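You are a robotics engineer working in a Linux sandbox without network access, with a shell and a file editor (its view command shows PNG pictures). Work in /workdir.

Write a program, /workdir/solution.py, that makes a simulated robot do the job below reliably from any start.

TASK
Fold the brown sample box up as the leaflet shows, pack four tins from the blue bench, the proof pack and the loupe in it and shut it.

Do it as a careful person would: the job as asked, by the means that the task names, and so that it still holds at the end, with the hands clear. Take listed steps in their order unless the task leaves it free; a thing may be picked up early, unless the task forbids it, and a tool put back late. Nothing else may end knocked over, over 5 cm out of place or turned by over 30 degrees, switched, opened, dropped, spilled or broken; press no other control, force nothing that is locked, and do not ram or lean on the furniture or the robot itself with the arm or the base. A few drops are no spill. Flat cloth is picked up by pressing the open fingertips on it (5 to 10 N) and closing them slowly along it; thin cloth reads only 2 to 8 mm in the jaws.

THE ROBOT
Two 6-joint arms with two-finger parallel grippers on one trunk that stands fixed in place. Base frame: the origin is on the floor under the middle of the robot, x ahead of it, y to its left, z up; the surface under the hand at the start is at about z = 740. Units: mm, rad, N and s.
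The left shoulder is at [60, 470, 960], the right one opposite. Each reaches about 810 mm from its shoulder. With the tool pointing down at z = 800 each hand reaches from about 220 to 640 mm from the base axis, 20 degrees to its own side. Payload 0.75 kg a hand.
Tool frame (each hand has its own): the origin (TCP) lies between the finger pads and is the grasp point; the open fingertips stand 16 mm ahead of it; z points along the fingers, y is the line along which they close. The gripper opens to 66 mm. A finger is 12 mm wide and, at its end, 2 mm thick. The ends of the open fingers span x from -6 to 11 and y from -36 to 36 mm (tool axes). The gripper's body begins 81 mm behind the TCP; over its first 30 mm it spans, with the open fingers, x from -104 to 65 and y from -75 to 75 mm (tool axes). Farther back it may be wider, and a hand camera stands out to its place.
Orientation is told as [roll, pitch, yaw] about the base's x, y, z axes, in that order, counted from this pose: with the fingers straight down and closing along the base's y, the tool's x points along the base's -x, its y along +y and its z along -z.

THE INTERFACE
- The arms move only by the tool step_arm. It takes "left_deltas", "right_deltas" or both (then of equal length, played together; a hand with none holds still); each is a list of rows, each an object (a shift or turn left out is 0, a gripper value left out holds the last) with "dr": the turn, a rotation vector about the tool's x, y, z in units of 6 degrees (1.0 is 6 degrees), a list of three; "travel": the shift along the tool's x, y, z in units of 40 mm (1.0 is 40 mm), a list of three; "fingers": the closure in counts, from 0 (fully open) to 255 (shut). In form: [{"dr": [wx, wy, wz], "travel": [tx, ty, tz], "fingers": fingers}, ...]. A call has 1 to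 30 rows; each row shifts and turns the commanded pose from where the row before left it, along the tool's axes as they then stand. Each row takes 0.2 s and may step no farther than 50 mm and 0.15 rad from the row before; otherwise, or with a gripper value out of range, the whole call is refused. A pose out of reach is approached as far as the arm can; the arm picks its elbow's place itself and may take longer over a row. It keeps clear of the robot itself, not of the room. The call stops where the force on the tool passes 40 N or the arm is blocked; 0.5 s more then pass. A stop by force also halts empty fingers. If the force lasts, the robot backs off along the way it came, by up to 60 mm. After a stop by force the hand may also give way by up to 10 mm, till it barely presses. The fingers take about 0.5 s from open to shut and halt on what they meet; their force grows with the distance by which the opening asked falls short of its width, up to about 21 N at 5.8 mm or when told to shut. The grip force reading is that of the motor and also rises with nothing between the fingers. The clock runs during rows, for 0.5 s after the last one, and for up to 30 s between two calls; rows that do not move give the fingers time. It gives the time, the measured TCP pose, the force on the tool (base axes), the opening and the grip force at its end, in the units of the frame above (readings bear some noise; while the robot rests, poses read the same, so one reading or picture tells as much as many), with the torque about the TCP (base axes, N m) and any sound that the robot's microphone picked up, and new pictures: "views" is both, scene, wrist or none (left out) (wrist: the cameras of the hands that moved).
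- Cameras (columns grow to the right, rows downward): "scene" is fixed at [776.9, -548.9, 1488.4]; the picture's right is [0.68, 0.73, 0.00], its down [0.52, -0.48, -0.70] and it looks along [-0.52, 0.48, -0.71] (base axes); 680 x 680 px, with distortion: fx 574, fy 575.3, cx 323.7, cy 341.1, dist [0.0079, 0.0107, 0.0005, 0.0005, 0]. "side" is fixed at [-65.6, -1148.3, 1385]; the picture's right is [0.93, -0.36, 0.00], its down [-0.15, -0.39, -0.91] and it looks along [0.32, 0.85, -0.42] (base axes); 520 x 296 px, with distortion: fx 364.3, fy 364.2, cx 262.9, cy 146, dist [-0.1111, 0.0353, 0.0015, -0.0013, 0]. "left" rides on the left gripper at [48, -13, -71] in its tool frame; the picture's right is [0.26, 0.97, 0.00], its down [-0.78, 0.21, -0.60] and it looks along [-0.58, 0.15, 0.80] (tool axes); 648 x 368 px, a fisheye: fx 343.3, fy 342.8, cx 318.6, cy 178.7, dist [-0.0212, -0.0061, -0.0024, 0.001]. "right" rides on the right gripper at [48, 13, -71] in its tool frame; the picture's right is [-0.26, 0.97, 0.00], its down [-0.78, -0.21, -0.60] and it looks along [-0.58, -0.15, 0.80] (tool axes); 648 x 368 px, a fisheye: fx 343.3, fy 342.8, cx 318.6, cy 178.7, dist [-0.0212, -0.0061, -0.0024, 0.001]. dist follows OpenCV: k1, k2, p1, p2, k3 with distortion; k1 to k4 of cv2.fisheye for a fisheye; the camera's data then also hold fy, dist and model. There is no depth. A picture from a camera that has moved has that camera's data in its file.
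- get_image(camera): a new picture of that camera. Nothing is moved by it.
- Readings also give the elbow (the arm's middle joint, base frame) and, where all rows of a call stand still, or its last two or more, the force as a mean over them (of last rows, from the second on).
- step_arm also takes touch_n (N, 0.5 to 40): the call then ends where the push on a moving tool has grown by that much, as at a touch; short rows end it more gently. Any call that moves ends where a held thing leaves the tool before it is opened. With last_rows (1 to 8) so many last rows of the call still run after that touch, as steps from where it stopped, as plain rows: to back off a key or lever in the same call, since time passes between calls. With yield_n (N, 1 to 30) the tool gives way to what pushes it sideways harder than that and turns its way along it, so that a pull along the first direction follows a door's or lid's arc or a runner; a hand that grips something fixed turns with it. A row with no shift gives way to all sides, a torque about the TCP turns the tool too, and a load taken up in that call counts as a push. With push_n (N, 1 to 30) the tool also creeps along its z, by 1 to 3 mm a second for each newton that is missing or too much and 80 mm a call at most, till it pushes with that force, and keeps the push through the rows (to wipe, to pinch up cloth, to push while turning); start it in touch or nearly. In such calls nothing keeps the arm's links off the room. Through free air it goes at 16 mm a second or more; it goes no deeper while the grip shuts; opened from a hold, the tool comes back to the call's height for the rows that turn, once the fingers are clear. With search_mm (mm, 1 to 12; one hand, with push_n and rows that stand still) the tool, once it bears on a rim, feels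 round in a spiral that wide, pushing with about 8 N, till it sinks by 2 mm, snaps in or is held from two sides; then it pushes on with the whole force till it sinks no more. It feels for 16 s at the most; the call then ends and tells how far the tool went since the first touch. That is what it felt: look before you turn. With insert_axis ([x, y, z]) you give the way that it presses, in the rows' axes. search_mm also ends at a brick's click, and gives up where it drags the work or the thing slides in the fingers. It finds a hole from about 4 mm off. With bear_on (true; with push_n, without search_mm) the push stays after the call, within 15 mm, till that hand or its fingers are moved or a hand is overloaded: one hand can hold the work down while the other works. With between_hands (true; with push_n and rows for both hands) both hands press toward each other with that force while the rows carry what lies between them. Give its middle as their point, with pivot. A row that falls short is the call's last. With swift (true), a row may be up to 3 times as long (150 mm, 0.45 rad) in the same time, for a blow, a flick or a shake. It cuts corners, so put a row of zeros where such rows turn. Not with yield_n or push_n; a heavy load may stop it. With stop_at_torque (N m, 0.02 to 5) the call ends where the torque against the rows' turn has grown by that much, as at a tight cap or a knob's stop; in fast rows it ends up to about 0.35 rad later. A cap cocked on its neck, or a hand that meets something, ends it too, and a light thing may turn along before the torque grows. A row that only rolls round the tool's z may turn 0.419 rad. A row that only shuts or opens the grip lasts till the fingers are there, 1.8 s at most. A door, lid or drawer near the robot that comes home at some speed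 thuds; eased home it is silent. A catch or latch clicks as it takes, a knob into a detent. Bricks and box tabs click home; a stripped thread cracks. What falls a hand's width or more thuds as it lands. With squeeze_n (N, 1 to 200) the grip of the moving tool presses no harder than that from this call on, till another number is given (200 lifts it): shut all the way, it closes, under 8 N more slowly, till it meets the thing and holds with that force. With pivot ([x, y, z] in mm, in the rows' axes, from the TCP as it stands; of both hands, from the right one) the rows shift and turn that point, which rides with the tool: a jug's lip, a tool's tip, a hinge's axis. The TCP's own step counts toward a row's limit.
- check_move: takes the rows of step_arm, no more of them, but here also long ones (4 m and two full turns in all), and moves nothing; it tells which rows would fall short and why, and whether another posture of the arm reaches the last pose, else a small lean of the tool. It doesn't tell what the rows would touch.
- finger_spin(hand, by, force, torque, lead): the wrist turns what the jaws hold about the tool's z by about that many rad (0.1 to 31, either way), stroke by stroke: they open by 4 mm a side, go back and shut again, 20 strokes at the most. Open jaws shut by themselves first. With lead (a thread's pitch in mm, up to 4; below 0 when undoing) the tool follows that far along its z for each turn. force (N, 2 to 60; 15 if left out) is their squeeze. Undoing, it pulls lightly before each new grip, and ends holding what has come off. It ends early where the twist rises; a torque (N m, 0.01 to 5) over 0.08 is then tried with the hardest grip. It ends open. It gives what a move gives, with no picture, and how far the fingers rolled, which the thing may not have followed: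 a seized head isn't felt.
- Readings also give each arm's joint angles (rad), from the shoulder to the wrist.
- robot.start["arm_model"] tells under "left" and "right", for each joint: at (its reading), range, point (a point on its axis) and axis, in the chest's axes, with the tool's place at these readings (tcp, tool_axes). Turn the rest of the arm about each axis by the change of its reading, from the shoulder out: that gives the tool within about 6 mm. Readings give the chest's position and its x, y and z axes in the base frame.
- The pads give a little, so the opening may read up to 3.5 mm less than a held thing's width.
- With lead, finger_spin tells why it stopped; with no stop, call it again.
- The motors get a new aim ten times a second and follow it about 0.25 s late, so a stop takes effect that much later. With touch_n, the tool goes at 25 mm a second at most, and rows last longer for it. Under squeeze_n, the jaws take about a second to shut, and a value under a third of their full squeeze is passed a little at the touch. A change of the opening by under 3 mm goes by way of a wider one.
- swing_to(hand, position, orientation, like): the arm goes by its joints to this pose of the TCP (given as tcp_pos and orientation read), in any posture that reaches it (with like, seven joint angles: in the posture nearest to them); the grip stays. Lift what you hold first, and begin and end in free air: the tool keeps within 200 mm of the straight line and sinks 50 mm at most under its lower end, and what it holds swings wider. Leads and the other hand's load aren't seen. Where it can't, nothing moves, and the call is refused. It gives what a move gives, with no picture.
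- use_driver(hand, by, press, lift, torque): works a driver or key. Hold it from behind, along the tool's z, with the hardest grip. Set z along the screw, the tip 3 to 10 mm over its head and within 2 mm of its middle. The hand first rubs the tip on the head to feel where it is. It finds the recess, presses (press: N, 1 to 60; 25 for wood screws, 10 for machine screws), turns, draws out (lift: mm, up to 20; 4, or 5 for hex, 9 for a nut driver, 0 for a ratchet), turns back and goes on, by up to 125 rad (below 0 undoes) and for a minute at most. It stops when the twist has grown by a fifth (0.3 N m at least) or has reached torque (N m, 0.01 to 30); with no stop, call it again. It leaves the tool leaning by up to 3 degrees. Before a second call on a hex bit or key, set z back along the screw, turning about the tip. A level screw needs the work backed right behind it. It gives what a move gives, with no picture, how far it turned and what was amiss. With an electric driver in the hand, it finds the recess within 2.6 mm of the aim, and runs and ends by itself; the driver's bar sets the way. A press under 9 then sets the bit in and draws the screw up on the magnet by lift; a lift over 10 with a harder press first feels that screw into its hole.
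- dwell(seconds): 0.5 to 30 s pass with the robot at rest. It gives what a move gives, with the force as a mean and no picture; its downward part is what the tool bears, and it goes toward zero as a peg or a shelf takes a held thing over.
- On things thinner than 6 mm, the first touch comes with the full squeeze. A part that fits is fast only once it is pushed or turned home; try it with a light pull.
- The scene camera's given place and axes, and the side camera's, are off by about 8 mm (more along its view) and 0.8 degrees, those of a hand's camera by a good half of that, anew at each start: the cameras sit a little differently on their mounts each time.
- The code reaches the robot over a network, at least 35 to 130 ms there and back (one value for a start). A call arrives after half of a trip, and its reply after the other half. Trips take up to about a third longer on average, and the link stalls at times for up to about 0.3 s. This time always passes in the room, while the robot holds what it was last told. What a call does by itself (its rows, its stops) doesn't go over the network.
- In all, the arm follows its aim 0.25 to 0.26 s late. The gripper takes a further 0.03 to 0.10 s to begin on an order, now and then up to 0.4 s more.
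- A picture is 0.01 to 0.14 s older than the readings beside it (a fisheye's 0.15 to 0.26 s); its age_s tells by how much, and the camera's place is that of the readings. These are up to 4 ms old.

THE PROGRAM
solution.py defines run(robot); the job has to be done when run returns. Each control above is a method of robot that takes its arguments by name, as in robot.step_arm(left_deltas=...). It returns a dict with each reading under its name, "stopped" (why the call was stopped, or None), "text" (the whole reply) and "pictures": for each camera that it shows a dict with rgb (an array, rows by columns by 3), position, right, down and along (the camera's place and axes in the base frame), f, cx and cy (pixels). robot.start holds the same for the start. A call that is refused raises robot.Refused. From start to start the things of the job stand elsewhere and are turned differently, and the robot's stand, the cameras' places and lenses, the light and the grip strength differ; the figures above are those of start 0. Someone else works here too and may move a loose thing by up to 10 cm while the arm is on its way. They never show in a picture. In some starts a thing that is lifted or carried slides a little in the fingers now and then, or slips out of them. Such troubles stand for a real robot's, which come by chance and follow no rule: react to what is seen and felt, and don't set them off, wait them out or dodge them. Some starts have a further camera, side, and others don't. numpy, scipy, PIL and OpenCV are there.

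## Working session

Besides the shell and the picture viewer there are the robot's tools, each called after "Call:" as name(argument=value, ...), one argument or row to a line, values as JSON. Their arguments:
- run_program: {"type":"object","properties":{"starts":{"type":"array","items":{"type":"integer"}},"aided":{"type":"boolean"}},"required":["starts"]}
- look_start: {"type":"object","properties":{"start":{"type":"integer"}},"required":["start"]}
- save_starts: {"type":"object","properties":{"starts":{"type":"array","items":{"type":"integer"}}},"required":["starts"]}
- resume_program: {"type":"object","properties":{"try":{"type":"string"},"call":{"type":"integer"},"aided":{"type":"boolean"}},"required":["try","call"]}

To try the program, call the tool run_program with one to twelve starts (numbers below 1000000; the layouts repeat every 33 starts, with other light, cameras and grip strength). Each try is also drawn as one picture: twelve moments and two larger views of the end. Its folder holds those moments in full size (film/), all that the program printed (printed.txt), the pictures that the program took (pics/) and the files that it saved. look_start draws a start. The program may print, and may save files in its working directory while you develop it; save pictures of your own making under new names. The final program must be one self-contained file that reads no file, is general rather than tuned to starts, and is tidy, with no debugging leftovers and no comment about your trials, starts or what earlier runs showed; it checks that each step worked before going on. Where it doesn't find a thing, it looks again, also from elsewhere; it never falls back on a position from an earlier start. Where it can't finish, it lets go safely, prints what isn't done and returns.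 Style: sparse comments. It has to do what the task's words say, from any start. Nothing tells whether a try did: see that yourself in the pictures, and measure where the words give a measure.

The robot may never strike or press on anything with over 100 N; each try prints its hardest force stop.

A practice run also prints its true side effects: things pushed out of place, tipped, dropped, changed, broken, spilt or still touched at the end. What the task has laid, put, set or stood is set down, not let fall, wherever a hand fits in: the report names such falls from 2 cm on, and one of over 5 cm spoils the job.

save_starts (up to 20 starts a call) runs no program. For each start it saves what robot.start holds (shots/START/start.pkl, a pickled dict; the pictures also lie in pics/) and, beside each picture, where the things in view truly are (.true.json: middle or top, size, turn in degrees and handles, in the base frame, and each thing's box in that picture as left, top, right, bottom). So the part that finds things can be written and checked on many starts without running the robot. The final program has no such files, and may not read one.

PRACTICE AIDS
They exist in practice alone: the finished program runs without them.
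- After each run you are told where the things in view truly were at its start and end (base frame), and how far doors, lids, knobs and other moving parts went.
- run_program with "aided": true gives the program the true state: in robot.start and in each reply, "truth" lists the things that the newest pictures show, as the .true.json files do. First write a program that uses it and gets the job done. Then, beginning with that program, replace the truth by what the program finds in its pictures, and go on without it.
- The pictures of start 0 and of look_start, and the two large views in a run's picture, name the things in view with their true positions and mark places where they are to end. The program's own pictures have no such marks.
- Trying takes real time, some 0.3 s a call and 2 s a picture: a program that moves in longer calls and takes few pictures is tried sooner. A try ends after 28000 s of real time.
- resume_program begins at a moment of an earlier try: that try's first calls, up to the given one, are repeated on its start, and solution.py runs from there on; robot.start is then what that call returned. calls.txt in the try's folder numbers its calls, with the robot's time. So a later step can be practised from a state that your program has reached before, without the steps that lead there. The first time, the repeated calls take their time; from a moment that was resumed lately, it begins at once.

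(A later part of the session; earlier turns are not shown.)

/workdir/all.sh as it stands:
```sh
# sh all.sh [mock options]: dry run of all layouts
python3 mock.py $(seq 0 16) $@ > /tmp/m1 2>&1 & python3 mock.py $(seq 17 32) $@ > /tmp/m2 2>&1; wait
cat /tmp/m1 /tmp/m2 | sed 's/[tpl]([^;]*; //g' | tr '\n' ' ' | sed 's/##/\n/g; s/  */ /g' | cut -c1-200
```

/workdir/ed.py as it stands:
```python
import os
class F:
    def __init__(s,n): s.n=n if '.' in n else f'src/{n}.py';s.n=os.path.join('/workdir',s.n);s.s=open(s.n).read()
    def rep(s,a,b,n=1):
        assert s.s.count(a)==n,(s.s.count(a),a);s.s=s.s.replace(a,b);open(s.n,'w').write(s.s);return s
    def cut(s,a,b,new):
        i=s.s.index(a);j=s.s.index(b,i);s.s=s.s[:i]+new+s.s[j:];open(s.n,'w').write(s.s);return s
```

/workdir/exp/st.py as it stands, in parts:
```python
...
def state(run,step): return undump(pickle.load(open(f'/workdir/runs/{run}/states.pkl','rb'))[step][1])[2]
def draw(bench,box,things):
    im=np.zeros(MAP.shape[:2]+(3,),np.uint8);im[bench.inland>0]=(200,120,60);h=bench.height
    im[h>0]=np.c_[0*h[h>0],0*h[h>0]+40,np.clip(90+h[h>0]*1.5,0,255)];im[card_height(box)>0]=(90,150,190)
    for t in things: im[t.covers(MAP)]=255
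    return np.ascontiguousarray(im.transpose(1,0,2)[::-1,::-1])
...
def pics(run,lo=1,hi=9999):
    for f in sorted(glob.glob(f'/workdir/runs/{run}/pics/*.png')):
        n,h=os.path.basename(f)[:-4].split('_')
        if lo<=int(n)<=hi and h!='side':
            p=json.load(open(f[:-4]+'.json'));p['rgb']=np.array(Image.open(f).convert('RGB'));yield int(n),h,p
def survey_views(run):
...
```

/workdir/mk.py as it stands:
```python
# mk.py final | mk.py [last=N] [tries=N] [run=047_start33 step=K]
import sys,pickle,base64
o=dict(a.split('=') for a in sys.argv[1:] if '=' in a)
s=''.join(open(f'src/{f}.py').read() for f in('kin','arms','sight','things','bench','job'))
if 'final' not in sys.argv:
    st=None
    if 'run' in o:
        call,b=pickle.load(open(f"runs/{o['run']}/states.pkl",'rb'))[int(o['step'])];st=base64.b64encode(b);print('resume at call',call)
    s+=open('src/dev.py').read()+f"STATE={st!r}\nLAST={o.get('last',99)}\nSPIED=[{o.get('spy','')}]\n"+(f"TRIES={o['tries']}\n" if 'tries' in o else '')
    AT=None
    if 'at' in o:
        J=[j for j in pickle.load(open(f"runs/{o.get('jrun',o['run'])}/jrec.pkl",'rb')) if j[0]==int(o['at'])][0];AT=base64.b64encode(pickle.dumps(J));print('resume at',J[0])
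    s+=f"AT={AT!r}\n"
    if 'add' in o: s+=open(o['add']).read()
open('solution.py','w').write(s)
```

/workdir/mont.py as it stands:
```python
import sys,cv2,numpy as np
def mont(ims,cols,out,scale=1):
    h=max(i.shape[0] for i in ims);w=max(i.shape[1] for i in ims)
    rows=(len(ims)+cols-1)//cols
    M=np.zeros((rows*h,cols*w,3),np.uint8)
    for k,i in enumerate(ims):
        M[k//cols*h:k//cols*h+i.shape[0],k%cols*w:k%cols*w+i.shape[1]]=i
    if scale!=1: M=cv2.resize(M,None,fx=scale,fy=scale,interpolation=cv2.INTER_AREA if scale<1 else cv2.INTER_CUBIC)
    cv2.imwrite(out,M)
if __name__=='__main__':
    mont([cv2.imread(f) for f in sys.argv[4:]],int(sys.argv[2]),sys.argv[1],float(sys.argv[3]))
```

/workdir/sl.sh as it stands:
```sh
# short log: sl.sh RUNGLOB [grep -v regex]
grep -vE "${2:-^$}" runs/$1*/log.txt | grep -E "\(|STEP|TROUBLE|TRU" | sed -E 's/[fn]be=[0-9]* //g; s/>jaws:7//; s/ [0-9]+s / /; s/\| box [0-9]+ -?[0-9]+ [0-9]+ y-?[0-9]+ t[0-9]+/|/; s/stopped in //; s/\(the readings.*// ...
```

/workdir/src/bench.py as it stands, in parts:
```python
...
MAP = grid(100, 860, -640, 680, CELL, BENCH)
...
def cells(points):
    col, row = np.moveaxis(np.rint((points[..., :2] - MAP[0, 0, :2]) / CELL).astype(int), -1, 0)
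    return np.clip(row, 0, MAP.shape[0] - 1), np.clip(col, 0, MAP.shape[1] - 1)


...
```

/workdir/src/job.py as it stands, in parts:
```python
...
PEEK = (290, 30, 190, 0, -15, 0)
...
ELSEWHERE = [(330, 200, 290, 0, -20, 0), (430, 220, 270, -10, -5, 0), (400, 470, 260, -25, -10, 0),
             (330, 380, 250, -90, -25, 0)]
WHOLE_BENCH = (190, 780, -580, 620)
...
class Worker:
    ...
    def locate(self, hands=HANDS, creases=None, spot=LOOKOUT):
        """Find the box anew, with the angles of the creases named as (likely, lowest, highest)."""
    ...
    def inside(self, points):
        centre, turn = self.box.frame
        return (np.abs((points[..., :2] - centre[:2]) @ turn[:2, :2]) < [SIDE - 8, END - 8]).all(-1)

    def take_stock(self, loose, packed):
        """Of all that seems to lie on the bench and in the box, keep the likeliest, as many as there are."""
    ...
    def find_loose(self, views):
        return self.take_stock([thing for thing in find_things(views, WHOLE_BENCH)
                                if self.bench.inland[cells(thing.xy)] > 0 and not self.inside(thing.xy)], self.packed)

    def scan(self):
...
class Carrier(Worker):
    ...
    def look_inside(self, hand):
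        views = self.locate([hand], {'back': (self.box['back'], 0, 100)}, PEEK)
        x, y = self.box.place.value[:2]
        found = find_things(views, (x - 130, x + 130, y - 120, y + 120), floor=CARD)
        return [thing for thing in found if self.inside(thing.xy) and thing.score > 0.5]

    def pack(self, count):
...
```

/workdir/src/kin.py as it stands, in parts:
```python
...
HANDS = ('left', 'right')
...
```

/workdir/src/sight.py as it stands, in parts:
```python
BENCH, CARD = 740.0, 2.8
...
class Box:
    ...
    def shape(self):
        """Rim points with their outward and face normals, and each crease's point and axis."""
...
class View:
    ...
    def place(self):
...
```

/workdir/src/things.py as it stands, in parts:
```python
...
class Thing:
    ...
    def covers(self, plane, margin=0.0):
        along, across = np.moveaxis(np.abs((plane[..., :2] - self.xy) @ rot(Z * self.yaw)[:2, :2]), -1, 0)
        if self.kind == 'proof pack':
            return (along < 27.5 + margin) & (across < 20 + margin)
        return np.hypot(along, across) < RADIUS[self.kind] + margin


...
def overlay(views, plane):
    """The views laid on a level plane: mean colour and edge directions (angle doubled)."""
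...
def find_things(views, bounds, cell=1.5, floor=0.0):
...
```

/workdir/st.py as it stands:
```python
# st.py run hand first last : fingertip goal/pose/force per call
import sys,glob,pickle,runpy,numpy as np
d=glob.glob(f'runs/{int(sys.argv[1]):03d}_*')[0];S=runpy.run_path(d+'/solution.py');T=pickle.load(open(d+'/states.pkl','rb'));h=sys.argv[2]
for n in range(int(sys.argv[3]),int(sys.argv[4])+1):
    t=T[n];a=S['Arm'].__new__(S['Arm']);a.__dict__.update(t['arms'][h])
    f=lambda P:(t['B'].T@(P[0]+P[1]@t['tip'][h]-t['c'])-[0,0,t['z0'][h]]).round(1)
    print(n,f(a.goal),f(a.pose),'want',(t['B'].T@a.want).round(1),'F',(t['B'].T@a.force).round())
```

View /workdir/view/a.png

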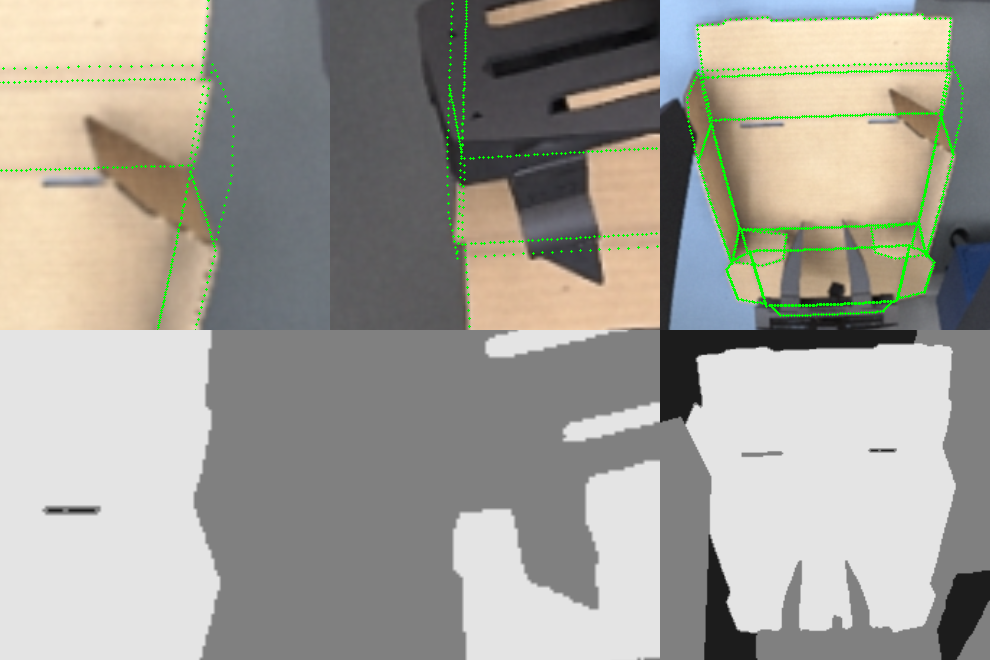

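```bash
cd /workdir && python3 - <<'E'
from ed import F
F('job').rep("self.locate([hand], {name: (rest if held else 0, -40, 96)})","self.locate([hand], {name: (rest, rest - 24, rest + 8) if held else (0, -40, 96)})")
E
for s in 125 132; do sh sl.sh 066_start$s "pin:|retreat|let_go|locate:2" | grep -m1 -B9 -A3 TROUBLE | cut -c1-150; done
```

```text
178 slide:4>pinch_ear:14 R(119,-92,3) e(0.9,-0.3,-0.6) F(20,13,-7) w38.4
181 slide:5>stand_by:2 L(-67,303,219) e(1.4,-4.2,-1.3) F(9,-4,-0) w66.1
182 raise_side:16>slide:6 R(118,-90,7) e(1.7,-1.4,0.7) F(7,3,-6) w38.4
188 bend_side:4>tip_box:4 R(38,-92,169) e(4.4,-1.9,-0.7) F(10,9,-6) w38.4
190 bend_side:7>tip_box:4 R(96,-92,97) e(0.5,-0.3,2.9) F(-8,-7,1) w38.0
193 bend_side:9>tip_box:4 R(118,-92,7) e(0.8,-0.6,0.6) F(-16,-8,3) w38.0
194 raise_side:16>slide:10 R(119,-92,3) e(1.0,-0.5,1.4) F(-16,-8,3) w38.0
200 raise_side:16>slide:13 R(119,-92,3) e(3.2,-2.4,-0.6) F(-6,-3,3) w48.3
201 raise_side:16>slide:14 R(119,-92,62) e(3.0,-2.8,-49.7) F(-9,-5,3) w48.3 STOP row 5 (right hand): the force on the tool passed its limit 
  TROUBLE row 5 (right hand): the force on the tool passed its limit at 40 N 
  LOC (424.3,-11.2,-2.2) ns=22 mis 0.005 [232, 155, 265]
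  TRU box 425 -7 742 y-2 t0 
218 slide:4>pinch_ear:4 R(119,-92,62) e(1.3,0.3,-0.0) F(-15,-8,1) w54.0
98 slide:4>pinch_ear:12 R(119,-92,2) e(-4.5,-1.8,1.7) F(1,1,8) w45.2
100 slide:4>pinch_ear:14 R(119,-92,2) e(0.4,-0.7,3.2) F(3,1,-2) w0.0
101 slide:4>pinch_ear:17 R(119,-92,21) e(0.1,-0.8,-1.2) F(-1,-1,-7) w3.9
102 slide:4>pinch_ear:6 R(119,-92,11) e(-1.4,-0.8,-1.0) F(-9,-5,3) w53.8
104 slide:4>pinch_ear:9 R(119,-92,3) e(-0.3,-2.0,0.5) F(-11,-5,10) w53.4
105 slide:4>pinch_ear:10 R(119,-92,3) e(-1.4,1.5,0.4) F(-2,0,12) w30.4
106 slide:4>pinch_ear:12 R(119,-92,2) e(2.2,0.0,3.1) F(10,5,0) w20.3
108 slide:4>pinch_ear:14 R(119,-92,2) e(3.0,-0.7,3.0) F(2,0,-4) w0.0
109 slide:4>pinch_ear:17 R(119,-92,21) e(-0.6,-1.7,-1.2) F(-1,0,-7) w3.9
  TROUBLE the ear is not in the jaws
  LOC (351.2,-92.6,-17.9)  mis 0.002 [268, 223, 350]
  TRU box 359 -92 741 y-17 t0 
126 slide:4>pinch_ear:4 R(119,-92,61) e(1.8,-2.2,0.0) F(-9,-6,2) w53.4
```

```bash
cd /workdir && for s in 121 104; do sh sl.sh 066_start$s | awk '/^STEP 14/,/^STEP 20/' | grep -E "STEP|TROUBLE|THINGS|HEARD" | cut -c1-170; done
```

```text
STEP 14 pack thing 1 of 6 call 362
  TROUBLE the proof pack is out of reach
  THINGS t(290,342)0.94 t(574,196)0.93 l(526,302)0.85 t(344,-432)0.79 t(474,-373)0.72 PACKED p(372,-38)0.73
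STEP 15 pack thing 2 of 6 call 394
  THINGS t(290,342)0.94 t(574,196)0.93 l(526,302)0.85 t(344,-432)0.79 PACKED t(424,-38)0.93 p(372,-37)0.76
STEP 16 pack thing 3 of 6 call 413
  THINGS t(290,342)0.94 t(574,196)0.93 l(526,302)0.85 PACKED t(314,-35)0.95 t(425,-40)0.93 p(371,-37)0.75
STEP 17 pack thing 4 of 6 call 430
  TROUBLE the tin is not seen in the box
  THINGS t(290,342)0.95 PACKED t(372,17)0.92 l(330,17)0.92 t(313,-36)0.84 t(426,-37)0.57
STEP 18 pack thing 5 of 6 call 480
  TROUBLE the tin came down on something
  THINGS t(292,344)0.94 PACKED t(314,-35)0.95 t(425,-40)0.92 p(372,-38)0.79 t(374,17)0.72 l(329,14)0.60
STEP 19 pack thing 6 of 6 call 521
  TROUBLE the tin is not seen in the box
  TROUBLE not found: proof pack
  THINGS  PACKED t(314,-37)0.96 t(425,-40)0.93 t(423,17)0.81 p(372,-38)0.80 t(372,16)0.67 l(330,16)0.52
STEP 20 shut the lid call 571
STEP 14 pack thing 1 of 6 call 320
  THINGS t(535,425)0.92 t(290,402)0.91 t(420,-240)0.90 l(433,428)0.85 t(481,-206)0.82 PACKED p(368,-20)0.75
STEP 15 pack thing 2 of 6 call 338
  THINGS t(535,425)0.92 t(290,402)0.91 t(420,-240)0.90 l(433,428)0.85 PACKED t(424,-19)0.92 p(367,-20)0.79
STEP 16 pack thing 3 of 6 call 357
  THINGS t(535,425)0.92 t(290,402)0.91 l(433,428)0.85 PACKED t(310,-19)0.97 t(424,-19)0.93 p(367,-20)0.79
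STEP 17 pack thing 4 of 6 call 377
  TROUBLE the tin is not seen in the box
  THINGS t(536,425)0.93 l(434,428)0.85 PACKED t(310,-19)0.96 t(425,-19)0.92 t(371,32)0.92 p(367,-20)0.79
STEP 18 pack thing 5 of 6 call 408
  THINGS t(536,425)0.93 PACKED t(309,-19)0.94 l(318,35)0.91 t(371,32)0.90 t(425,-19)0.87 p(372,-18)0.52
STEP 19 pack thing 6 of 6 call 428
  THINGS  PACKED t(310,-19)0.94 l(319,35)0.91 t(371,30)0.90 t(422,32)0.89 t(425,-19)0.87 p(373,-18)0.51
STEP 20 shut the lid call 448
```

```bash
cd /workdir && grep -E "THINGS" runs/066_start121/log.txt | head -2 | cut -c1-200; sh sl.sh 066_start121 | awk '/^STEP 14/,/^STEP 15/' | grep -E "pick|bring" | cut -c1-150; cat src/things.py src/bench.py; for d in runs/06[1256]_*; do [ -f $d/log.txt ] && echo -n "${d#runs/06?_start}:$(grep -E 'pinch_ear:14' $d/log.txt | sed -E 's/.* w([0-9]+)\..*/\1/' | tr '\n' ',') "; done
```

```text
  THINGS t(538,202)0.93 t(370,212)0.91 l(373,302)0.84 t(344,-432)0.79 t(472,-373)0.74 p(460,-458)0.58 PACKED 
  THINGS t(290,341)0.92 t(574,196)0.88 l(524,304)0.83 t(346,-433)0.82 t(474,-373)0.72 p(640,-24)0.61 PACKED 
379 pack:16>pick:2 R(109,-440,176) e(0.5,-0.9,-1.7) F(-9,-0,0) w65.9
380 pack:16>pick:3 R(109,-440,71) e(0.4,-0.7,0.2) F(2,0,4) w65.9
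381 pack:16>pick:15 R(109,-442,32) e(-0.6,-0.5,-0.8) F(1,1,3) w65.9
382 pack:16>pick:17 R(109,-442,6) e(-0.1,-0.1,-1.2) F(2,0,4) w65.9
383 pick:19>clamp:1 R(109,-442,6) e(-0.7,-0.4,-1.9) F(2,0,6) w39.0
384 pack:16>bring:17 R(109,-442,18) e(-0.5,-0.8,-1.4) F(7,-0,-8) w39.0
385 pack:16>bring:18 R(-5,-37,60) e(0.1,0.1,-2.0) F(-9,-11,2) w39.0
386 pack:16>bring:18 R(-0,-25,60) e(0.3,0.2,-2.4) F(-9,-12,0) w39.0
387 pack:16>bring:19 R(0,-25,20) e(-0.9,-0.2,-2.4) F(0,-1,4) w39.0
390 pack:16>bring:19 R(0,-25,8) e(1.1,3.4,3.5) F(1,1,4) w39.0
391 pack:16>bring:19 R(0,-25,8) e(1.1,2.0,1.7) F(-5,-4,3) w47.0
392 pack:16>bring:19 R(0,-25,63) e(0.5,1.2,2.2) F(2,2,-7) w47.0
393 pack:16>bring:19 R(0,-25,178) e(2.0,1.0,2.0) F(2,2,-5) w47.0


THING_HEIGHT = 19.0
WIDTH = {'tin': 43.0, 'loupe': 40.0, 'proof pack': 40.0}
RADIUS = {'tin': 21.5, 'loupe': 20.0, 'proof pack': 34.0}
WANTED = {'tin': 4, 'loupe': 1, 'proof pack': 1}


class Thing:
    def __init__(self, kind, xy, yaw=0.0, score=1.0):
        self.kind, self.xy, self.yaw, self.score = kind, np.array(xy, float), yaw, score

    def covers(self, plane, margin=0.0):
        along, across = np.moveaxis(np.abs((plane[..., :2] - self.xy) @ rot(Z * self.yaw)[:2, :2]), -1, 0)
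        if self.kind == 'proof pack':
            return (along < 27.5 + margin) & (across < 20 + margin)
        return np.hypot(along, across) < RADIUS[self.kind] + margin


def coverage(view, plane):
    """Where a view shows each spot of a level plane, and how well."""
    pixels, distance = view.project(plane), np.linalg.norm(plane - view.eye, axis=-1)
    seen = cv2.erode(sample(view.unhidden(), pixels), np.ones((5, 5))) > 0.99
    return pixels, seen * ((view.eye[2] - BENCH) / distance) ** 4 * (300 / distance) ** 2


def overlay(views, plane):
    """The views laid on a level plane: mean colour and edge directions (angle doubled)."""
    colour, edges, total = 0, 0, 1e-9
    for view in views:
        pixels, weight = coverage(view, plane)
        rgb = sample(cv2.GaussianBlur(view.rgb * view.gains, (0, 0), 140 / (view.eye[2] - BENCH)), pixels)
        weight = weight * (1.02 - cv2.blur(np.float32(sample(view.rgb, pixels).min(-1) > 235), (25, 25))) ** 2
        log = np.log(cv2.GaussianBlur(rgb, (0, 0), 0.6) + 25)
        slope = (cv2.Sobel(log, -1, 1, 0) + 1j * cv2.Sobel(log, -1, 0, 1)) / 8
        edges = edges + weight * np.sum(slope ** 2, -1) / (np.sum(np.abs(slope) ** 2, -1) + 0.035 ** 2)
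        colour, total = colour + weight[..., None] * rgb, total + weight
    return colour / total[..., None], edges / total


def stencil(kind, yaw, cell):
    """The edges that the top of such a thing shows, as a filter for edge directions."""
    if kind == 'proof pack':
        t = np.linspace(-1, 1, 40)
        lines = [(s * 27.5 + 19j * t, 1, 1.0) for s in (-1, 1)] + [(26 * t + s * 20j, -1, 1.3) for s in (-1, 1)]
        lines += [(s * 17.7 + 17j * t, 1, 0.5) for s in (-1, 1)]
    else:
        ring = np.exp(2j * np.pi * np.arange(120) / 120)
        lines = [(r * ring, ring ** 2, w) for r, w in zip((16, 21.3) if kind == 'tin' else (13.3, 18.6), (2, 1))]
    half, turn = int(38 / cell), np.exp(1j * yaw)
    y, x = np.mgrid[-half:half + 1, -half:half + 1]
    kernel = total = 0
    for points, direction, weight in lines:
        blots = weight * np.exp(-np.abs((x + 1j * y)[..., None] - points * turn / cell) ** 2 / 0.5)
        kernel, total = kernel + np.sum(blots * direction * turn ** 2, -1), total + blots.sum()
    return kernel / total


def find_things(views, bounds, cell=1.5, floor=0.0):
    plane = grid(*bounds, cell, BENCH + floor + THING_HEIGHT - 0.5)
    colour, edges = overlay(views, plane)
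    red, green, blue = np.moveaxis(colour / (colour.mean(-1, keepdims=True) + 10), -1, 0)
    found = []
    for kind in WANTED:
        best, yaws = np.zeros((2, *edges.shape))
        for yaw in np.radians(np.arange(0, 180, 3)) if kind == 'proof pack' else [0.0]:
            kernel = stencil(kind, yaw, cell)
            score = sum(cv2.filter2D(np.float32(part(edges)), -1, part(kernel)) for part in (np.real, np.imag))
            yaws[score > best], best = yaw, np.maximum(best, score)
        for row, col in np.argwhere((best > 0.36) & (best == ndimage.maximum_filter(best, int(25 / cell)))):
            thing = Thing(kind, plane[row, col, :2], yaws[row, col], best[row, col])
            top = thing.covers(plane, -1)
            pink, grass = (np.minimum(red, blue) - green)[top], (green - np.maximum(red, blue))[top]
            if (np.percentile(grass, 75) > 0.04) == (kind == 'loupe') and (kind != 'proof pack' or np.percentile(pink, 98) > 0.02):
                found.append(thing)
    things = []
    for thing in sorted(found, key=lambda t: -t.score):
        if all(np.linalg.norm(thing.xy - other.xy) > 35 for other in things):
            things.append(thing)
    return things


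CELL, LEVEL = 2.0, 5.0
MAP = grid(100, 860, -640, 680, CELL, BENCH)
NODES = MAP[::4, ::4]
STAND_EDGE, STAND_HEIGHT = 185.0, 98.0
GRIP, GRIP_HEIGHT = np.array([2.5, 0.0, 11.0]), 11.0
OVER_WALL = 54
LIFTS = (12, 28, OVER_WALL, 85, 115, 150, 190)


def cells(points):
    col, row = np.moveaxis(np.rint((points[..., :2] - MAP[0, 0, :2]) / CELL).astype(int), -1, 0)
    return np.clip(row, 0, MAP.shape[0] - 1), np.clip(col, 0, MAP.shape[1] - 1)


def distance_to(mask):
    return np.minimum(cv2.distanceTransform(np.uint8(~mask), cv2.DIST_L2, 5), 250) * CELL


def card_height(box):
    points, height = box.shape()[0], np.zeros(MAP.shape[:2])
    for i in range(len(NAMES)):
        rim = points[RIM_PANEL == i]
        face = rim + (rim.mean(0) - rim) * np.linspace(0, 1, 70)[:, None, None]
        np.maximum.at(height, cells(face), face[..., 2] - BENCH + CARD / 2)
    return ndimage.grey_closing(height, 4)


def hand_points(opening):
    """Points on the fingers, the gripper's body and its cameras, in the tool's axes."""
    points = [(2.5 - 0.06 * up + x * (6 + 0.32 * up), s * (opening / 2 + y * min(2 + 0.445 * up, 25)), 16 - up)
              for up in (0, 6, 12, 20, 30, 40, 52, 70) for x in (-1, 0, 1) for y in (0, 1) for s in (-1, 1)]
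    points += [(x, y, z) for x in (-30, 28) for y in np.linspace(-75, 75, 7) for z in (-69, -111)]
    points += [(x, y, z) for x, z in ((40, -71), (65, -71), (65, -94), (-55, -89), (-110, -89), (-110, -134))
               for y in (-35, 0, 35)]
    return np.array(points)


def holding(xy, lift, R):
    return np.r_[xy, BENCH + GRIP_HEIGHT + lift] - R @ GRIP, R


def bulk(R, opening, thing=None):
    """Points of the hand and of the thing in it, from the middle of the thing's underside."""
    points = (hand_points(opening) - GRIP) @ R.T + Z * GRIP_HEIGHT
    if thing is None:
        return points
    ring = np.exp(2j * np.pi * np.arange(24) / 24) * RADIUS[thing.kind]
    length, jaws = unit(np.cross(Z, R[:, 1])), R[:, 1]
    rim = np.outer(np.clip(ring.real, -27.5, 27.5), length) + np.outer(np.clip(ring.imag, -21.5, 21.5), jaws)
    return np.r_[points, rim]


class Bench:
    """Where the bench top is, and how high things stand on it that are no part of the job."""

    def __init__(self, colour, edges):
        x, y = MAP[0, :, 0], MAP[:, 0, 1]
        across = ndimage.maximum_filter1d(-edges.real, 3, 0)
        lines = np.percentile(across[:, (x > 310) & (x < 680)], 30, 1) * (y < -200)
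        end = np.flatnonzero(lines >= 0.7 * lines.max())[-1] - 1
        corner = np.convolve(across[end], np.repeat([1, -1], 15), 'same') / 30
        lines = np.percentile(ndimage.maximum_filter1d(edges.real, 3, 1)[end:], [40, 55, 70], 0).mean(0)
        self.edge = x[np.argmax((lines + corner * (lines > 0.3)) * (x > STAND_EDGE) * (x < 380))] - CELL
        self.inland = distance_to((MAP[..., 0] < self.edge) | (MAP[..., 1] < min(y[end], -200)))
        self.plain = cv2.GaussianBlur(np.abs(edges), (0, 0), 1) < 0.35
        self.blue = colour[..., 2] > 1.25 * colour[..., 0] + 5
        self.height = np.zeros(self.plain.shape)

    def find_fixtures(self, box, things):
        ours = distance_to(card_height(box) > 0) < 10
        for thing in things:
            ours |= thing.covers(MAP, 22)
        patches = ndimage.label(self.plain & ~ours & (self.inland > 10))[0]
        shore = np.bincount(patches[ndimage.binary_dilation(ours, iterations=2)], minlength=patches.max() + 1)
        bare = (patches > 0) & (shore[patches] > 20)
        taken = ndimage.binary_opening(~(bare | ours | self.blue) & (self.inland > 10), iterations=4)
        taken |= np.maximum.accumulate(taken & (MAP[..., 0] > self.edge + 310), 1)
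        taken = (distance_to(distance_to(taken) > 45) > 44) & ~ours
        self.height = np.where(taken, np.maximum(26, 1.75 * distance_to(~taken)), 0)
        self.height[MAP[..., 0] <= STAND_EDGE] = STAND_HEIGHT


class Room:
    """The free room at each height over the bench, between all that stands on it."""

    def __init__(self, bench, box, things):
        height = np.maximum(bench.height, card_height(box) if box else 0)
        for thing in things:
            height = np.maximum(height, thing.covers(MAP) * (THING_HEIGHT + CARD))
        self.inland = bench.inland
        self.gaps = np.array([np.float16(distance_to(height > max(z, 4.5))) for z in np.arange(0, 300, LEVEL)])

    def around(self, points):
        level = np.clip((points[..., 2] - BENCH - 2) // LEVEL, 0, len(self.gaps) - 1).astype(int)
        return self.gaps[(level, *cells(points))].min(-1)

    def fits(self, points, gap, among):
        fits = np.zeros_like(among)
        fits[among] = self.around(NODES[among][:, None] + points) >= gap
        return fits

    def route(self, hand, thing, R, ends, least=0):
        """A low way, as (xy, lift), for a held thing to the nearest of the nodes marked in 'ends'."""
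        points = bulk(R, WIDTH[thing.kind], thing)
        wrists = NODES + Z * (GRIP_HEIGHT + OVER_WALL) - R @ (GRIP + Z * PALM)
        usable = np.linalg.norm(wrists - shoulder(hand), axis=-1) < 600
        lift = np.full(usable.shape, LIFTS[-1])
        for height in LIFTS[:-1]:
            lift[self.fits(points + Z * height, 12, usable & (lift > height))] = height
        lift = np.maximum(lift, least)
        toll = 1 + (ndimage.maximum_filter(lift, 3) / 30) ** 3 + 400 * (self.inland[cells(NODES)] < 24) + 1e5 * ~usable
        index, links = np.arange(toll.size).reshape(toll.shape), []
        for a, b, length in ((index[1:], index[:-1], 1), (index[:, 1:], index[:, :-1], 1),
                             (index[1:, 1:], index[:-1, :-1], 1.42), (index[1:, :-1], index[:-1, 1:], 1.42)):
            links.append((length * (toll.flat[a.ravel()] + toll.flat[b.ravel()]), a.ravel(), b.ravel()))
        cost, a, b = map(np.concatenate, zip(*links))
        nodes = NODES.reshape(-1, 3)[:, :2]
        start = (np.linalg.norm(nodes - thing.xy, axis=1) + 1e3 * ~usable.ravel()).argmin()
        total, before = dijkstra(sparse.csr_matrix((cost, (a, b)), (toll.size,) * 2), False, start, True)
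        way = [np.where(ends.ravel(), total, np.inf).argmin()]
        if not ends.any() or total[way[0]] > 1e5:
            return None
        while way[0] != start:
            way.insert(0, before[way[0]])
        places = ndimage.uniform_filter1d(nodes[way], 3, 0, mode='nearest')
        lifts = ndimage.grey_closing(ndimage.maximum_filter1d(lift.flat[way], 5), 9)
        return [(thing.xy, lifts[0]), *zip(places[2:-1:2], lifts[2:-1:2]), (nodes[way[-1]], lifts[-1])]
108:38, 109:38, 110:38, 113:38, 114:38, 116:38, 117:38,38, 118: 120:38, 122:0,0,38, 118:38, 119:38, 121: 124:38, 126:38,38,38,38,38,38,38,38,38,38,38,38,38,38,38,0,38,38,38,38,38, 128:38, 129:38, 130:37,38,38, 131:38, 104:38, 107:38, 111:38, 112:38,38, 121:38, 125:38,38,38,38,38, 126:38, 127:38,12,15,18,0,0,0,0,0,0,0,0,0,0, 132:0,0,0,0,38,38, 
```

```bash
cd /workdir && cat exp/st.py; cat util.py | head -30; sh sl.sh 066_start121 | awk '/^STEP 1 /,/^STEP 2 /' | grep -E "TROUBLE"
```

```text
import pickle,zlib,io,sys
sys.path.insert(0,'/workdir')
src=''.join(open(f'/workdir/src/{f}.py').read() for f in('kin','arms','sight','things','bench','job'))
exec(compile(src,'prog','exec'))
class U(pickle.Unpickler):
    def persistent_load(s,n): return globals()[n]
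def undump(b): return U(io.BytesIO(zlib.decompress(b))).load()
def state(run,step): return undump(pickle.load(open(f'/workdir/runs/{run}/states.pkl','rb'))[step][1])[2]
def draw(bench,box,things):
    im=np.zeros(MAP.shape[:2]+(3,),np.uint8);im[bench.inland>0]=(200,120,60);h=bench.height
    im[h>0]=np.c_[0*h[h>0],0*h[h>0]+40,np.clip(90+h[h>0]*1.5,0,255)];im[card_height(box)>0]=(90,150,190)
    for t in things: im[t.covers(MAP)]=255
    return np.ascontiguousarray(im.transpose(1,0,2)[::-1,::-1])
import glob,json,os,types
from PIL import Image
from mont import mont
np.set_printoptions(suppress=True,linewidth=190)
def fake_arm(h,p,opening=66):
    s=-SIGN[h];M=Rot.from_matrix(np.c_[[.2588*s,.9659,0],[-.777,.208*s,-.595],[-.575,.154*s,.804]]).as_matrix()
    R=Rot.from_matrix(np.c_[p['right'],p['down'],p['along']]).as_matrix()@M.T;t=np.array(p['position'])-R@[48,-13*s,-71]
    return types.SimpleNamespace(name=h,q=inverse(h,t,R),seen=(t,R),opening=opening)
def pics(run,lo=1,hi=9999):
    for f in sorted(glob.glob(f'/workdir/runs/{run}/pics/*.png')):
        n,h=os.path.basename(f)[:-4].split('_')
        if lo<=int(n)<=hi and h!='side':
            p=json.load(open(f[:-4]+'.json'));p['rgb']=np.array(Image.open(f).convert('RGB'));yield int(n),h,p
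def survey_views(run):
    cache=f'/workdir/runs/{run}/survey.pkl';P=[]
    for n,h,p in pics(run):
        P.append((h,p))
        if run[:3]!='046' and h=='scene' and len(P)>5: break
    if os.path.exists(f'/workdir/runs/{run}/states.pkl'):
        d=state(run,1);cams,box,things=d['cameras'],d['box'],d['things']
    elif os.path.exists(cache): cams,box,things=pickle.load(open(cache,'rb'))
    else:
        cams={h:Camera(Unknown([.02,.008,.008,.025,.03,.03])) for h in HANDS}|{'scene':Camera()}
        V=[View(cams[h],p,fake_arm(h,p) if h in HANDS else None) for h,p in P];box=calibrate(V)
        things=find_things(V,WHOLE_BENCH)[:6];pickle.dump((cams,box,things),open(cache,'wb'))
    return [View(cams[h],p,fake_arm(h,p) if h in HANDS else None) for h,p in P],box,things
import numpy as np,cv2,json,glob,pickle
def load(s): return pickle.load(open(f'shots/{s}/start.pkl','rb'))
def truth(s):
    T={}
    for f in glob.glob(f'shots/{s}/pics/*.true.json'):
        for t in json.load(open(f))['things']:
            T[(t['name'],tuple(t.get('centre',t.get('top'))))]=t
    return list(T.values())
def project(p,P):
    P=np.asarray(P,float)-p['position']
    x=P@np.asarray(p['right']);y=P@np.asarray(p['down']);z=P@np.asarray(p['along'])
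    k=p['dist']
    if p['model']=='fisheye':
        r=np.hypot(x,y)+1e-9;t=np.arctan2(r,z);t2=t*t
        s=t*(1+t2*(k[0]+t2*(k[1]+t2*(k[2]+t2*k[3]))))/r
        a,b=x*s,y*s
    else:
        z=np.maximum(z,1e-3);x=x/z;y=y/z;r2=x*x+y*y
        s=1+r2*(k[0]+r2*(k[1]+r2*k[4]))
        a=x*s+2*k[2]*x*y+k[3]*(r2+2*x*x);b=y*s+k[2]*(r2+2*y*y)+2*k[3]*x*y
    return np.stack([p['f']*a+p['cx'],p['fy']*b+p['cy']],-1)
  TROUBLE the loupe is gone from its place
```

```bash
cd /workdir && cat exp/s2.py - > /tmp/a.py <<'E'
tiles=[]
for d in sorted(glob.glob('runs/06[1256]_*')):
    run=d[5:]
    try: V,box,things=survey_views(run)
    except Exception as e: continue
    b=state(run,1)['bench'];col,_=overlay(V,MAP);blue=col[...,2]>1.25*col[...,0]+5
    F=[t for t in find_things(V,WHOLE_BENCH) if b.inland[cells(t.xy)]>0]
    ring=lambda t:blue[t.covers(MAP,30)&~t.covers(MAP,8)].mean()
    true=[t for t in F if any(np.linalg.norm(t.xy-o.xy)<8 for o in things)];false=[t for t in F if t not in true]
    print(run,'pack %.2f'%[t.score for t in true if t.kind[0]=='p'][0],'min %.2f ring %.2f'%(min(t.score for t in true if t.kind[0]!='p'),min(map(ring,true))),'|',' '.join('%s(%d,%d)%.2f r%.2f'%(t.kind[0],*t.xy,t.score,ring(t)) for t in false[:2]))
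E
python3 - < /tmp/a.py
```

```text
061_start108 pack 0.70 min 0.80 ring 0.00 | 
061_start109 pack 0.67 min 0.75 ring 0.00 | 
061_start110 pack 0.69 min 0.83 ring 0.67 | 
061_start113 pack 0.63 min 0.74 ring 0.00 | 
061_start114 pack 0.69 min 0.85 ring 0.22 | 
061_start116 pack 0.67 min 0.70 ring 0.65 | t(493,614)0.38 r0.29 t(481,566)0.37 r0.38
061_start117 pack 0.52 min 0.57 ring 0.00 | 
061_start118 pack 0.68 min 0.82 ring 0.00 | 
061_start120 pack 0.65 min 0.82 ring 0.78 | 
061_start122 pack 0.68 min 0.88 ring 0.68 | 
062_start118 pack 0.67 min 0.82 ring 0.00 | t(446,573)0.37 r0.00
062_start119 pack 0.68 min 0.80 ring 0.00 | 
062_start121 pack 0.53 min 0.73 ring 0.09 | t(422,566)0.42 r0.01 t(731,540)0.39 r0.00
062_start124 pack 0.71 min 0.86 ring 0.53 | Traceback (most recent call last):
  File "<stdin>", line 35, in <module>
  File "<string>", line 8, in state
FileNotFoundError: [Errno 2] No such file or directory: '/workdir/runs/062_start125/states.pkl'
```

```bash
cd /workdir && grep -A22 "loupe is gone" runs/066_start121/log.txt | grep scan | cut -c1-40; cat exp/s2.py - > /tmp/a.py <<'E'
d=state('066_start121',2)
im=draw(d['bench'],d['box'],d['things'])
P=[(n,h,p) for n,h,p in pics('066_start121',20,60)]
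print([(n,h) for n,h,p in P])
sc=[p for n,h,p in P if h=='scene'][2]
cv2.imwrite('view/a.png',np.hstack([im,cv2.resize(sc['rgb'][...,::-1],(im.shape[0],)*2)]))
E
python3 - < /tmp/a.py
```

```text
74 172s scan:4>look:2 L(-17,507,245) e(1
75 174s scan:4>look:2 L(-146,538,267) e(
76 177s scan:4>look:2 L(-88,365,276) e(-
[(21, 'right'), (22, 'right'), (23, 'right'), (25, 'right'), (26, 'right'), (28, 'right'), (29, 'left'), (29, 'right'), (29, 'scene'), (30, 'left'), (30, 'right'), (32, 'left'), (32, 'right'), (32, 'scene'), (33, 'left'), (33, 'right'), (34, 'left'), (34, 'right'), (36, 'left'), (36, 'right'), (36, 'scene'), (37, 'left'), (37, 'right'), (40, 'left')]
```

View /workdir/view/a.png

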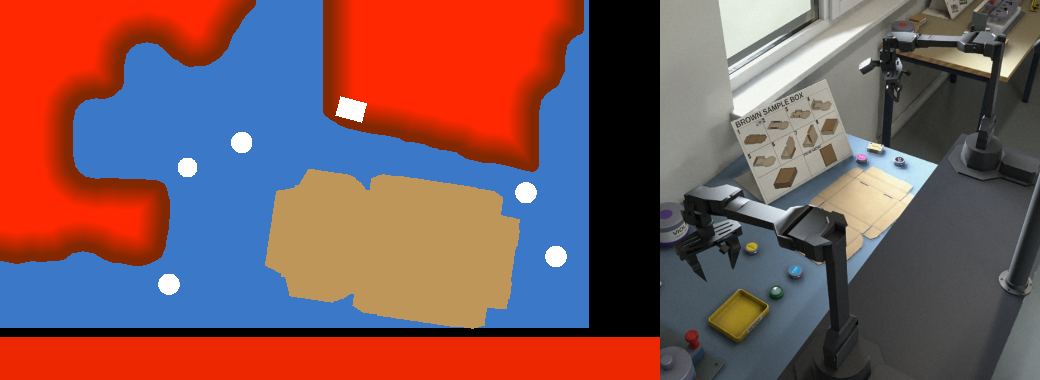

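```bash
cd /workdir && python3 - <<'E'
from ed import F
f=F('job')
f.cut('    def find_loose(self, views):','    def scan(','''    def find_loose(self, views):
        loose = [thing for thing in find_things(views, WHOLE_BENCH)
                 if self.bench.inland[cells(thing.xy)] > 0 and not self.inside(thing.xy)]
        for thing in loose:
            thing.score -= 0.25 * (self.bench.height[cells(thing.xy)] > 0)
        return self.take_stock(loose, self.packed)

''')
f.cut('    def look_inside(self, hand):','    def pack(','''    def look_inside(self, hand):
        """What is seen in the box, and, as less sure, what was seen there before and is hidden now."""
        views = self.locate([hand], {'back': (self.box['back'], 0, 100)}, PEEK)
        x, y = self.box.place.value[:2]
        seen = [thing for thing in find_things(views, (x - 130, x + 130, y - 120, y + 120), floor=CARD)
                if self.inside(thing.xy) and thing.score > 0.5]
        return seen + [Thing(thing.kind, thing.xy, thing.yaw, 0.48) for thing in self.packed
                       if all(np.linalg.norm(thing.xy - other.xy) > 35 for other in seen)]

''')
f.rep('''            return self.locate(HANDS, creases, ELSEWHERE[0])
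        return views
''','''            return self.locate(HANDS, creases, ELSEWHERE[0])
        for thing in self.packed:
            thing.xy += (box.place.value - before)[:2]
        return views
''')
E
sh all.sh jit=20 | grep -v "END OK" | tail; python3 mk.py
```

```text
 0 EXC TypeError("'NoneType' object is not subscriptable") Traceback (most recent call last): File "/workdir/mock.py", line 76, in <module> LOG.clear();m=Mock(n);t=time.time();print('
',n,end=' ');S['run'](m) ~~~~~~~~^^^ File "solution.py", line 1933, in run ok=g.insist(st[0],step,st[2]) File "solution.py", line 1842, in insist step() ~~~~^^ File "solution.py", line 1931, in step t
 18 EXC TypeError("'NoneType' object is not subscriptable") Traceback (most recent call last): File "/workdir/mock.py", line 76, in <module> LOG.clear();m=Mock(n);t=time.time();print('
',n,end=' ');S['run'](m) ~~~~~~~~^^^ File "solution.py", line 1933, in run ok=g.insist(st[0],step,st[2]) File "solution.py", line 1842, in insist step() ~~~~^^ File "solution.py", line 1931, in step t
```

```bash
cd /workdir && cat all.sh; python3 mock.py 0 2>&1 | tail -8; cat mock.py
```

```text
# sh all.sh [mock options]: dry run of all layouts
python3 mock.py $(seq 0 16) $@ > /tmp/m1 2>&1 & python3 mock.py $(seq 17 32) $@ > /tmp/m2 2>&1; wait
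cat /tmp/m1 /tmp/m2 | sed 's/[tpl]([^;]*; //g' | tr '\n' ' ' | sed 's/##/\n/g; s/  */ /g' | cut -c1-200
## 0 END OK 1084 s
   t(504,264)>(508,288) n3 h12 t0; t(366,284)>(316,344) n5 h12 t0; l(298,236)>(268,392) n11 h12 t0; ('right', 1, 13)(368,-10,14); ('left', 1, 13)(383,-10,14); p(374,-395)>(0,-25) n23 h54 t0; t(528,-269)>(-56,-21) n16 h54 t0; t(272,-375)>(56,-21) n22 h54 t0; t(508,288)>(0,31) n20 h115 t12; t(316,344)>(-48,31) n35 h54 t0; l(268,392)>(48,31) n38 h54 t0 15s
   reach 2:20 17:12 18:14 19:19 | q5 2:15 3:18 11:18 | lim 2:8 3:6 17:7 19:10 | stand 1:17 2:16 3:16 8:15 | hands 4:15 9:28 20:8
# kinematic dry run of the dev build: python3 mock.py start...   (perception replaced by truth)
import sys,pickle,numpy as np,util,traceback,time
from scipy.spatial.transform import Rotation as Rot
from scipy.spatial.distance import cdist
S={'__name__':'sol'};exec(compile(open(__import__('os').environ.get('SOL','solution.py')).read(),'solution.py','exec'),S);globals().update({k:v for k,v in S.items() if k[0]!='_'})
src=open('exp/off.py').read();exec(src[src.index('REF='):src.index('def draw')])
class Mock:
    class Refused(Exception):pass
    def __init__(s,n):
        s.n=n;s.start=util.load(n);s.r=dict(s.start);s.aim={h:Arm(h,s.start).aim for h in HANDS};s.stat={};s.trail=[]
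    def attach(s,g,G):
        s.g=g;T=util.truth(s.n);s.room=None
        def look(hands,spot,scene=True):
            for h in hands: g.let_go(h)
            g.rig.fly({h:station(h,spot) for h in hands},opening=66,hold=2);return []
        g.look=look;G['require']=lambda c,t:require(c or t=='the wall does not stand',t)
        def survey():
            look(HANDS,OVER_THINGS[1])
            for h in HANDS:
                for sp in OVER_BLANK+OVER_THINGS[:1]: look([h],sp)
            look(HANDS,LOOKOUT)
            g.box=Box(boxpose(T)+JIT*np.random.RandomState(s.n+int(JIT*100)).uniform(-1,1,3)*[1,1,.004]);g.things=[Thing(t['name'],t['centre'][:2],np.radians(t['yaw'])) for t in T if t['name'] in WANTED]
            d=pickle.load(open('shots/benches.pkl','rb'))[s.n];g.bench=Bench.__new__(Bench);vars(g.bench).update(d);g.fixtures=Room(g.bench,None,[])
            s.packed=[];g.work=np.array([WORK_X,np.clip(g.box.point([0,70,0])[1]-70,*WORK_Y),0.])+OFF
        g.survey=survey
        def locate(hands=HANDS,creases=None,spot=LOOKOUT):
            look(hands,spot)
            for k,v in (creases or {}).items(): g.box.expect(k,v[0],5)
            if 'flap' in (creases or {}): g.box.expect('back',25,5)
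            return []
        g.locate=locate
        g.view=lambda h:None;G['find_things']=lambda V,b,**k:list(s.packed) if k else [t for t in g.things]
        s.packed=[];bring=g.bring
        def bring2(t,R,route,end):
            bring(t,R,route,end);xy=(end[0]+end[1]@GRIP)[:2]
            if g.inside(xy): s.packed.append(Thing(t.kind,xy,np.arctan2(end[1][1,1],end[1][0,1])+np.pi/2))
            s.trail.append('%s%s>%s n%d h%d t%.0f'%(t.kind[0],f0(t.xy),f0(xy-g.work[:2]*g.inside(xy)),len(route),max(r[1] for r in route),np.degrees(np.arccos(-R[2,2]))))
        g.bring=bring2;eh=g.ear_hold
        def eh2(*a):
            r=eh(*a);s.trail.append(str(r[1].args[:3])+f0(r[2][-1]*[1,1,57.3]));return r
        g.ear_hold=eh2
    def note(s,k,v):
        step=[l for l in LOG if l.startswith('STEP')][-1].split()[1];d=s.stat.setdefault(k,{});d[step]=min(d.get(step,1e9),v)
        if v<dict(reach=12,q5=12,lim=6,stand=15,hands=22)[k]: log('  LOW',k,'%.0f'%v,getattr(s,'who','') if k=='hands' else '')
    def step_arm(s,**k):
        r=dict(s.r);r['stopped']=None;n=max(len(k.get(h+'_deltas',[])) for h in HANDS);r['time_s']+=n*.2+.6
        for i in range(n):
            P={}
            for h in HANDS:
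                if h+'_deltas' in k:
                    row=k[h+'_deltas'][i];p,R=s.aim[h];t=np.array(row['travel'])*40;d=np.array(row['dr'])*np.radians(6)
                    assert np.linalg.norm(t)<=50 and np.linalg.norm(d)<=.15
                    s.aim[h]=(p+R@t,R@rot(d))
                    if 'fingers' in row:
                        w=66*(1-row['fingers']/255);f=sys._getframe()
                        while f and w<1:
                            if f.f_code.co_name=='pinch_ear': w=38
                            if f.f_code.co_name=='roll_inner_wall': w=8;r['heard']='click click'
                            if f.f_code.co_name=='clamp': w=f.f_locals['thinnest']+1
                            f=f.f_back
                        r[h+'_opening']=w
                    q=inverse(h,*s.aim[h],near=np.delete(r[h+'_joint angles'],2))
                    s.note('reach',605.9-np.linalg.norm(s.aim[h][0]-s.aim[h][1][:,2]*PALM-shoulder(h)));s.note('q5',np.degrees(q[4]));s.note('lim',np.degrees(np.minimum(q-Q_LOW,Q_HIGH-q).min()))
                    q=q+SAG*gravity(h,q);p,R=chain(h,q)[:2]
                    r[h+'_tcp_pos']=p;r[h+'_orientation']=Rot.from_matrix(R@DOWN).as_euler('xyz');r[h+'_joint angles']=np.insert(q,2,0)
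                pts=np.r_[hand_points(r[h+'_opening']),[(x,y,z) for x in(-30,30) for y in(-30,30) for z in(-140,-170,-200,-230)]]
                P[h]=W=s.aim[h][0]+pts@s.aim[h][1].T
                s.note('stand',np.maximum(W[:,0]-180,np.maximum(W[:,2]-833,773-W[:,2])).min())
            D=cdist(*P.values());i,j=np.unravel_index(D.argmin(),D.shape);s.who=f0(pts[i])+f0(pts[j])+f0(P['left'][i]-P['right'][j]);s.note('hands',D.min())
        s.r=r;return r
    def swing_to(s,**k): return s.r
    def dwell(s,seconds): s.r=dict(s.r);s.r['time_s']+=seconds;return s.r
JIT=float(([a[4:] for a in sys.argv if a.startswith('jit=')]+[0])[0])
OFF=np.array([float(x) for x in ([a[4:] for a in sys.argv if a.startswith('off=')]+['0,0,0'])[0].split(',')])
for n in [int(a) for a in sys.argv[1:] if a.isdigit()]:
    LOG.clear();m=Mock(n);t=time.time();print('##',n,end=' ');S['run'](m)
    print('  ','; '.join(m.trail),'%.0fs'%(time.time()-t))
    print('  ',' | '.join(k+' '+' '.join('%s:%.0f'%kv for kv in m.stat[k].items() if kv[1]<lim) for k,lim in dict(reach=20,q5=20,lim=10,stand=20,hands=30).items()))
    open('/tmp/mock.log','w').write('\n'.join(LOG))
```

```bash
cd /workdir && sh all.sh jit=20 | grep -v "END OK" | tail
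```

```text
(no output)
```

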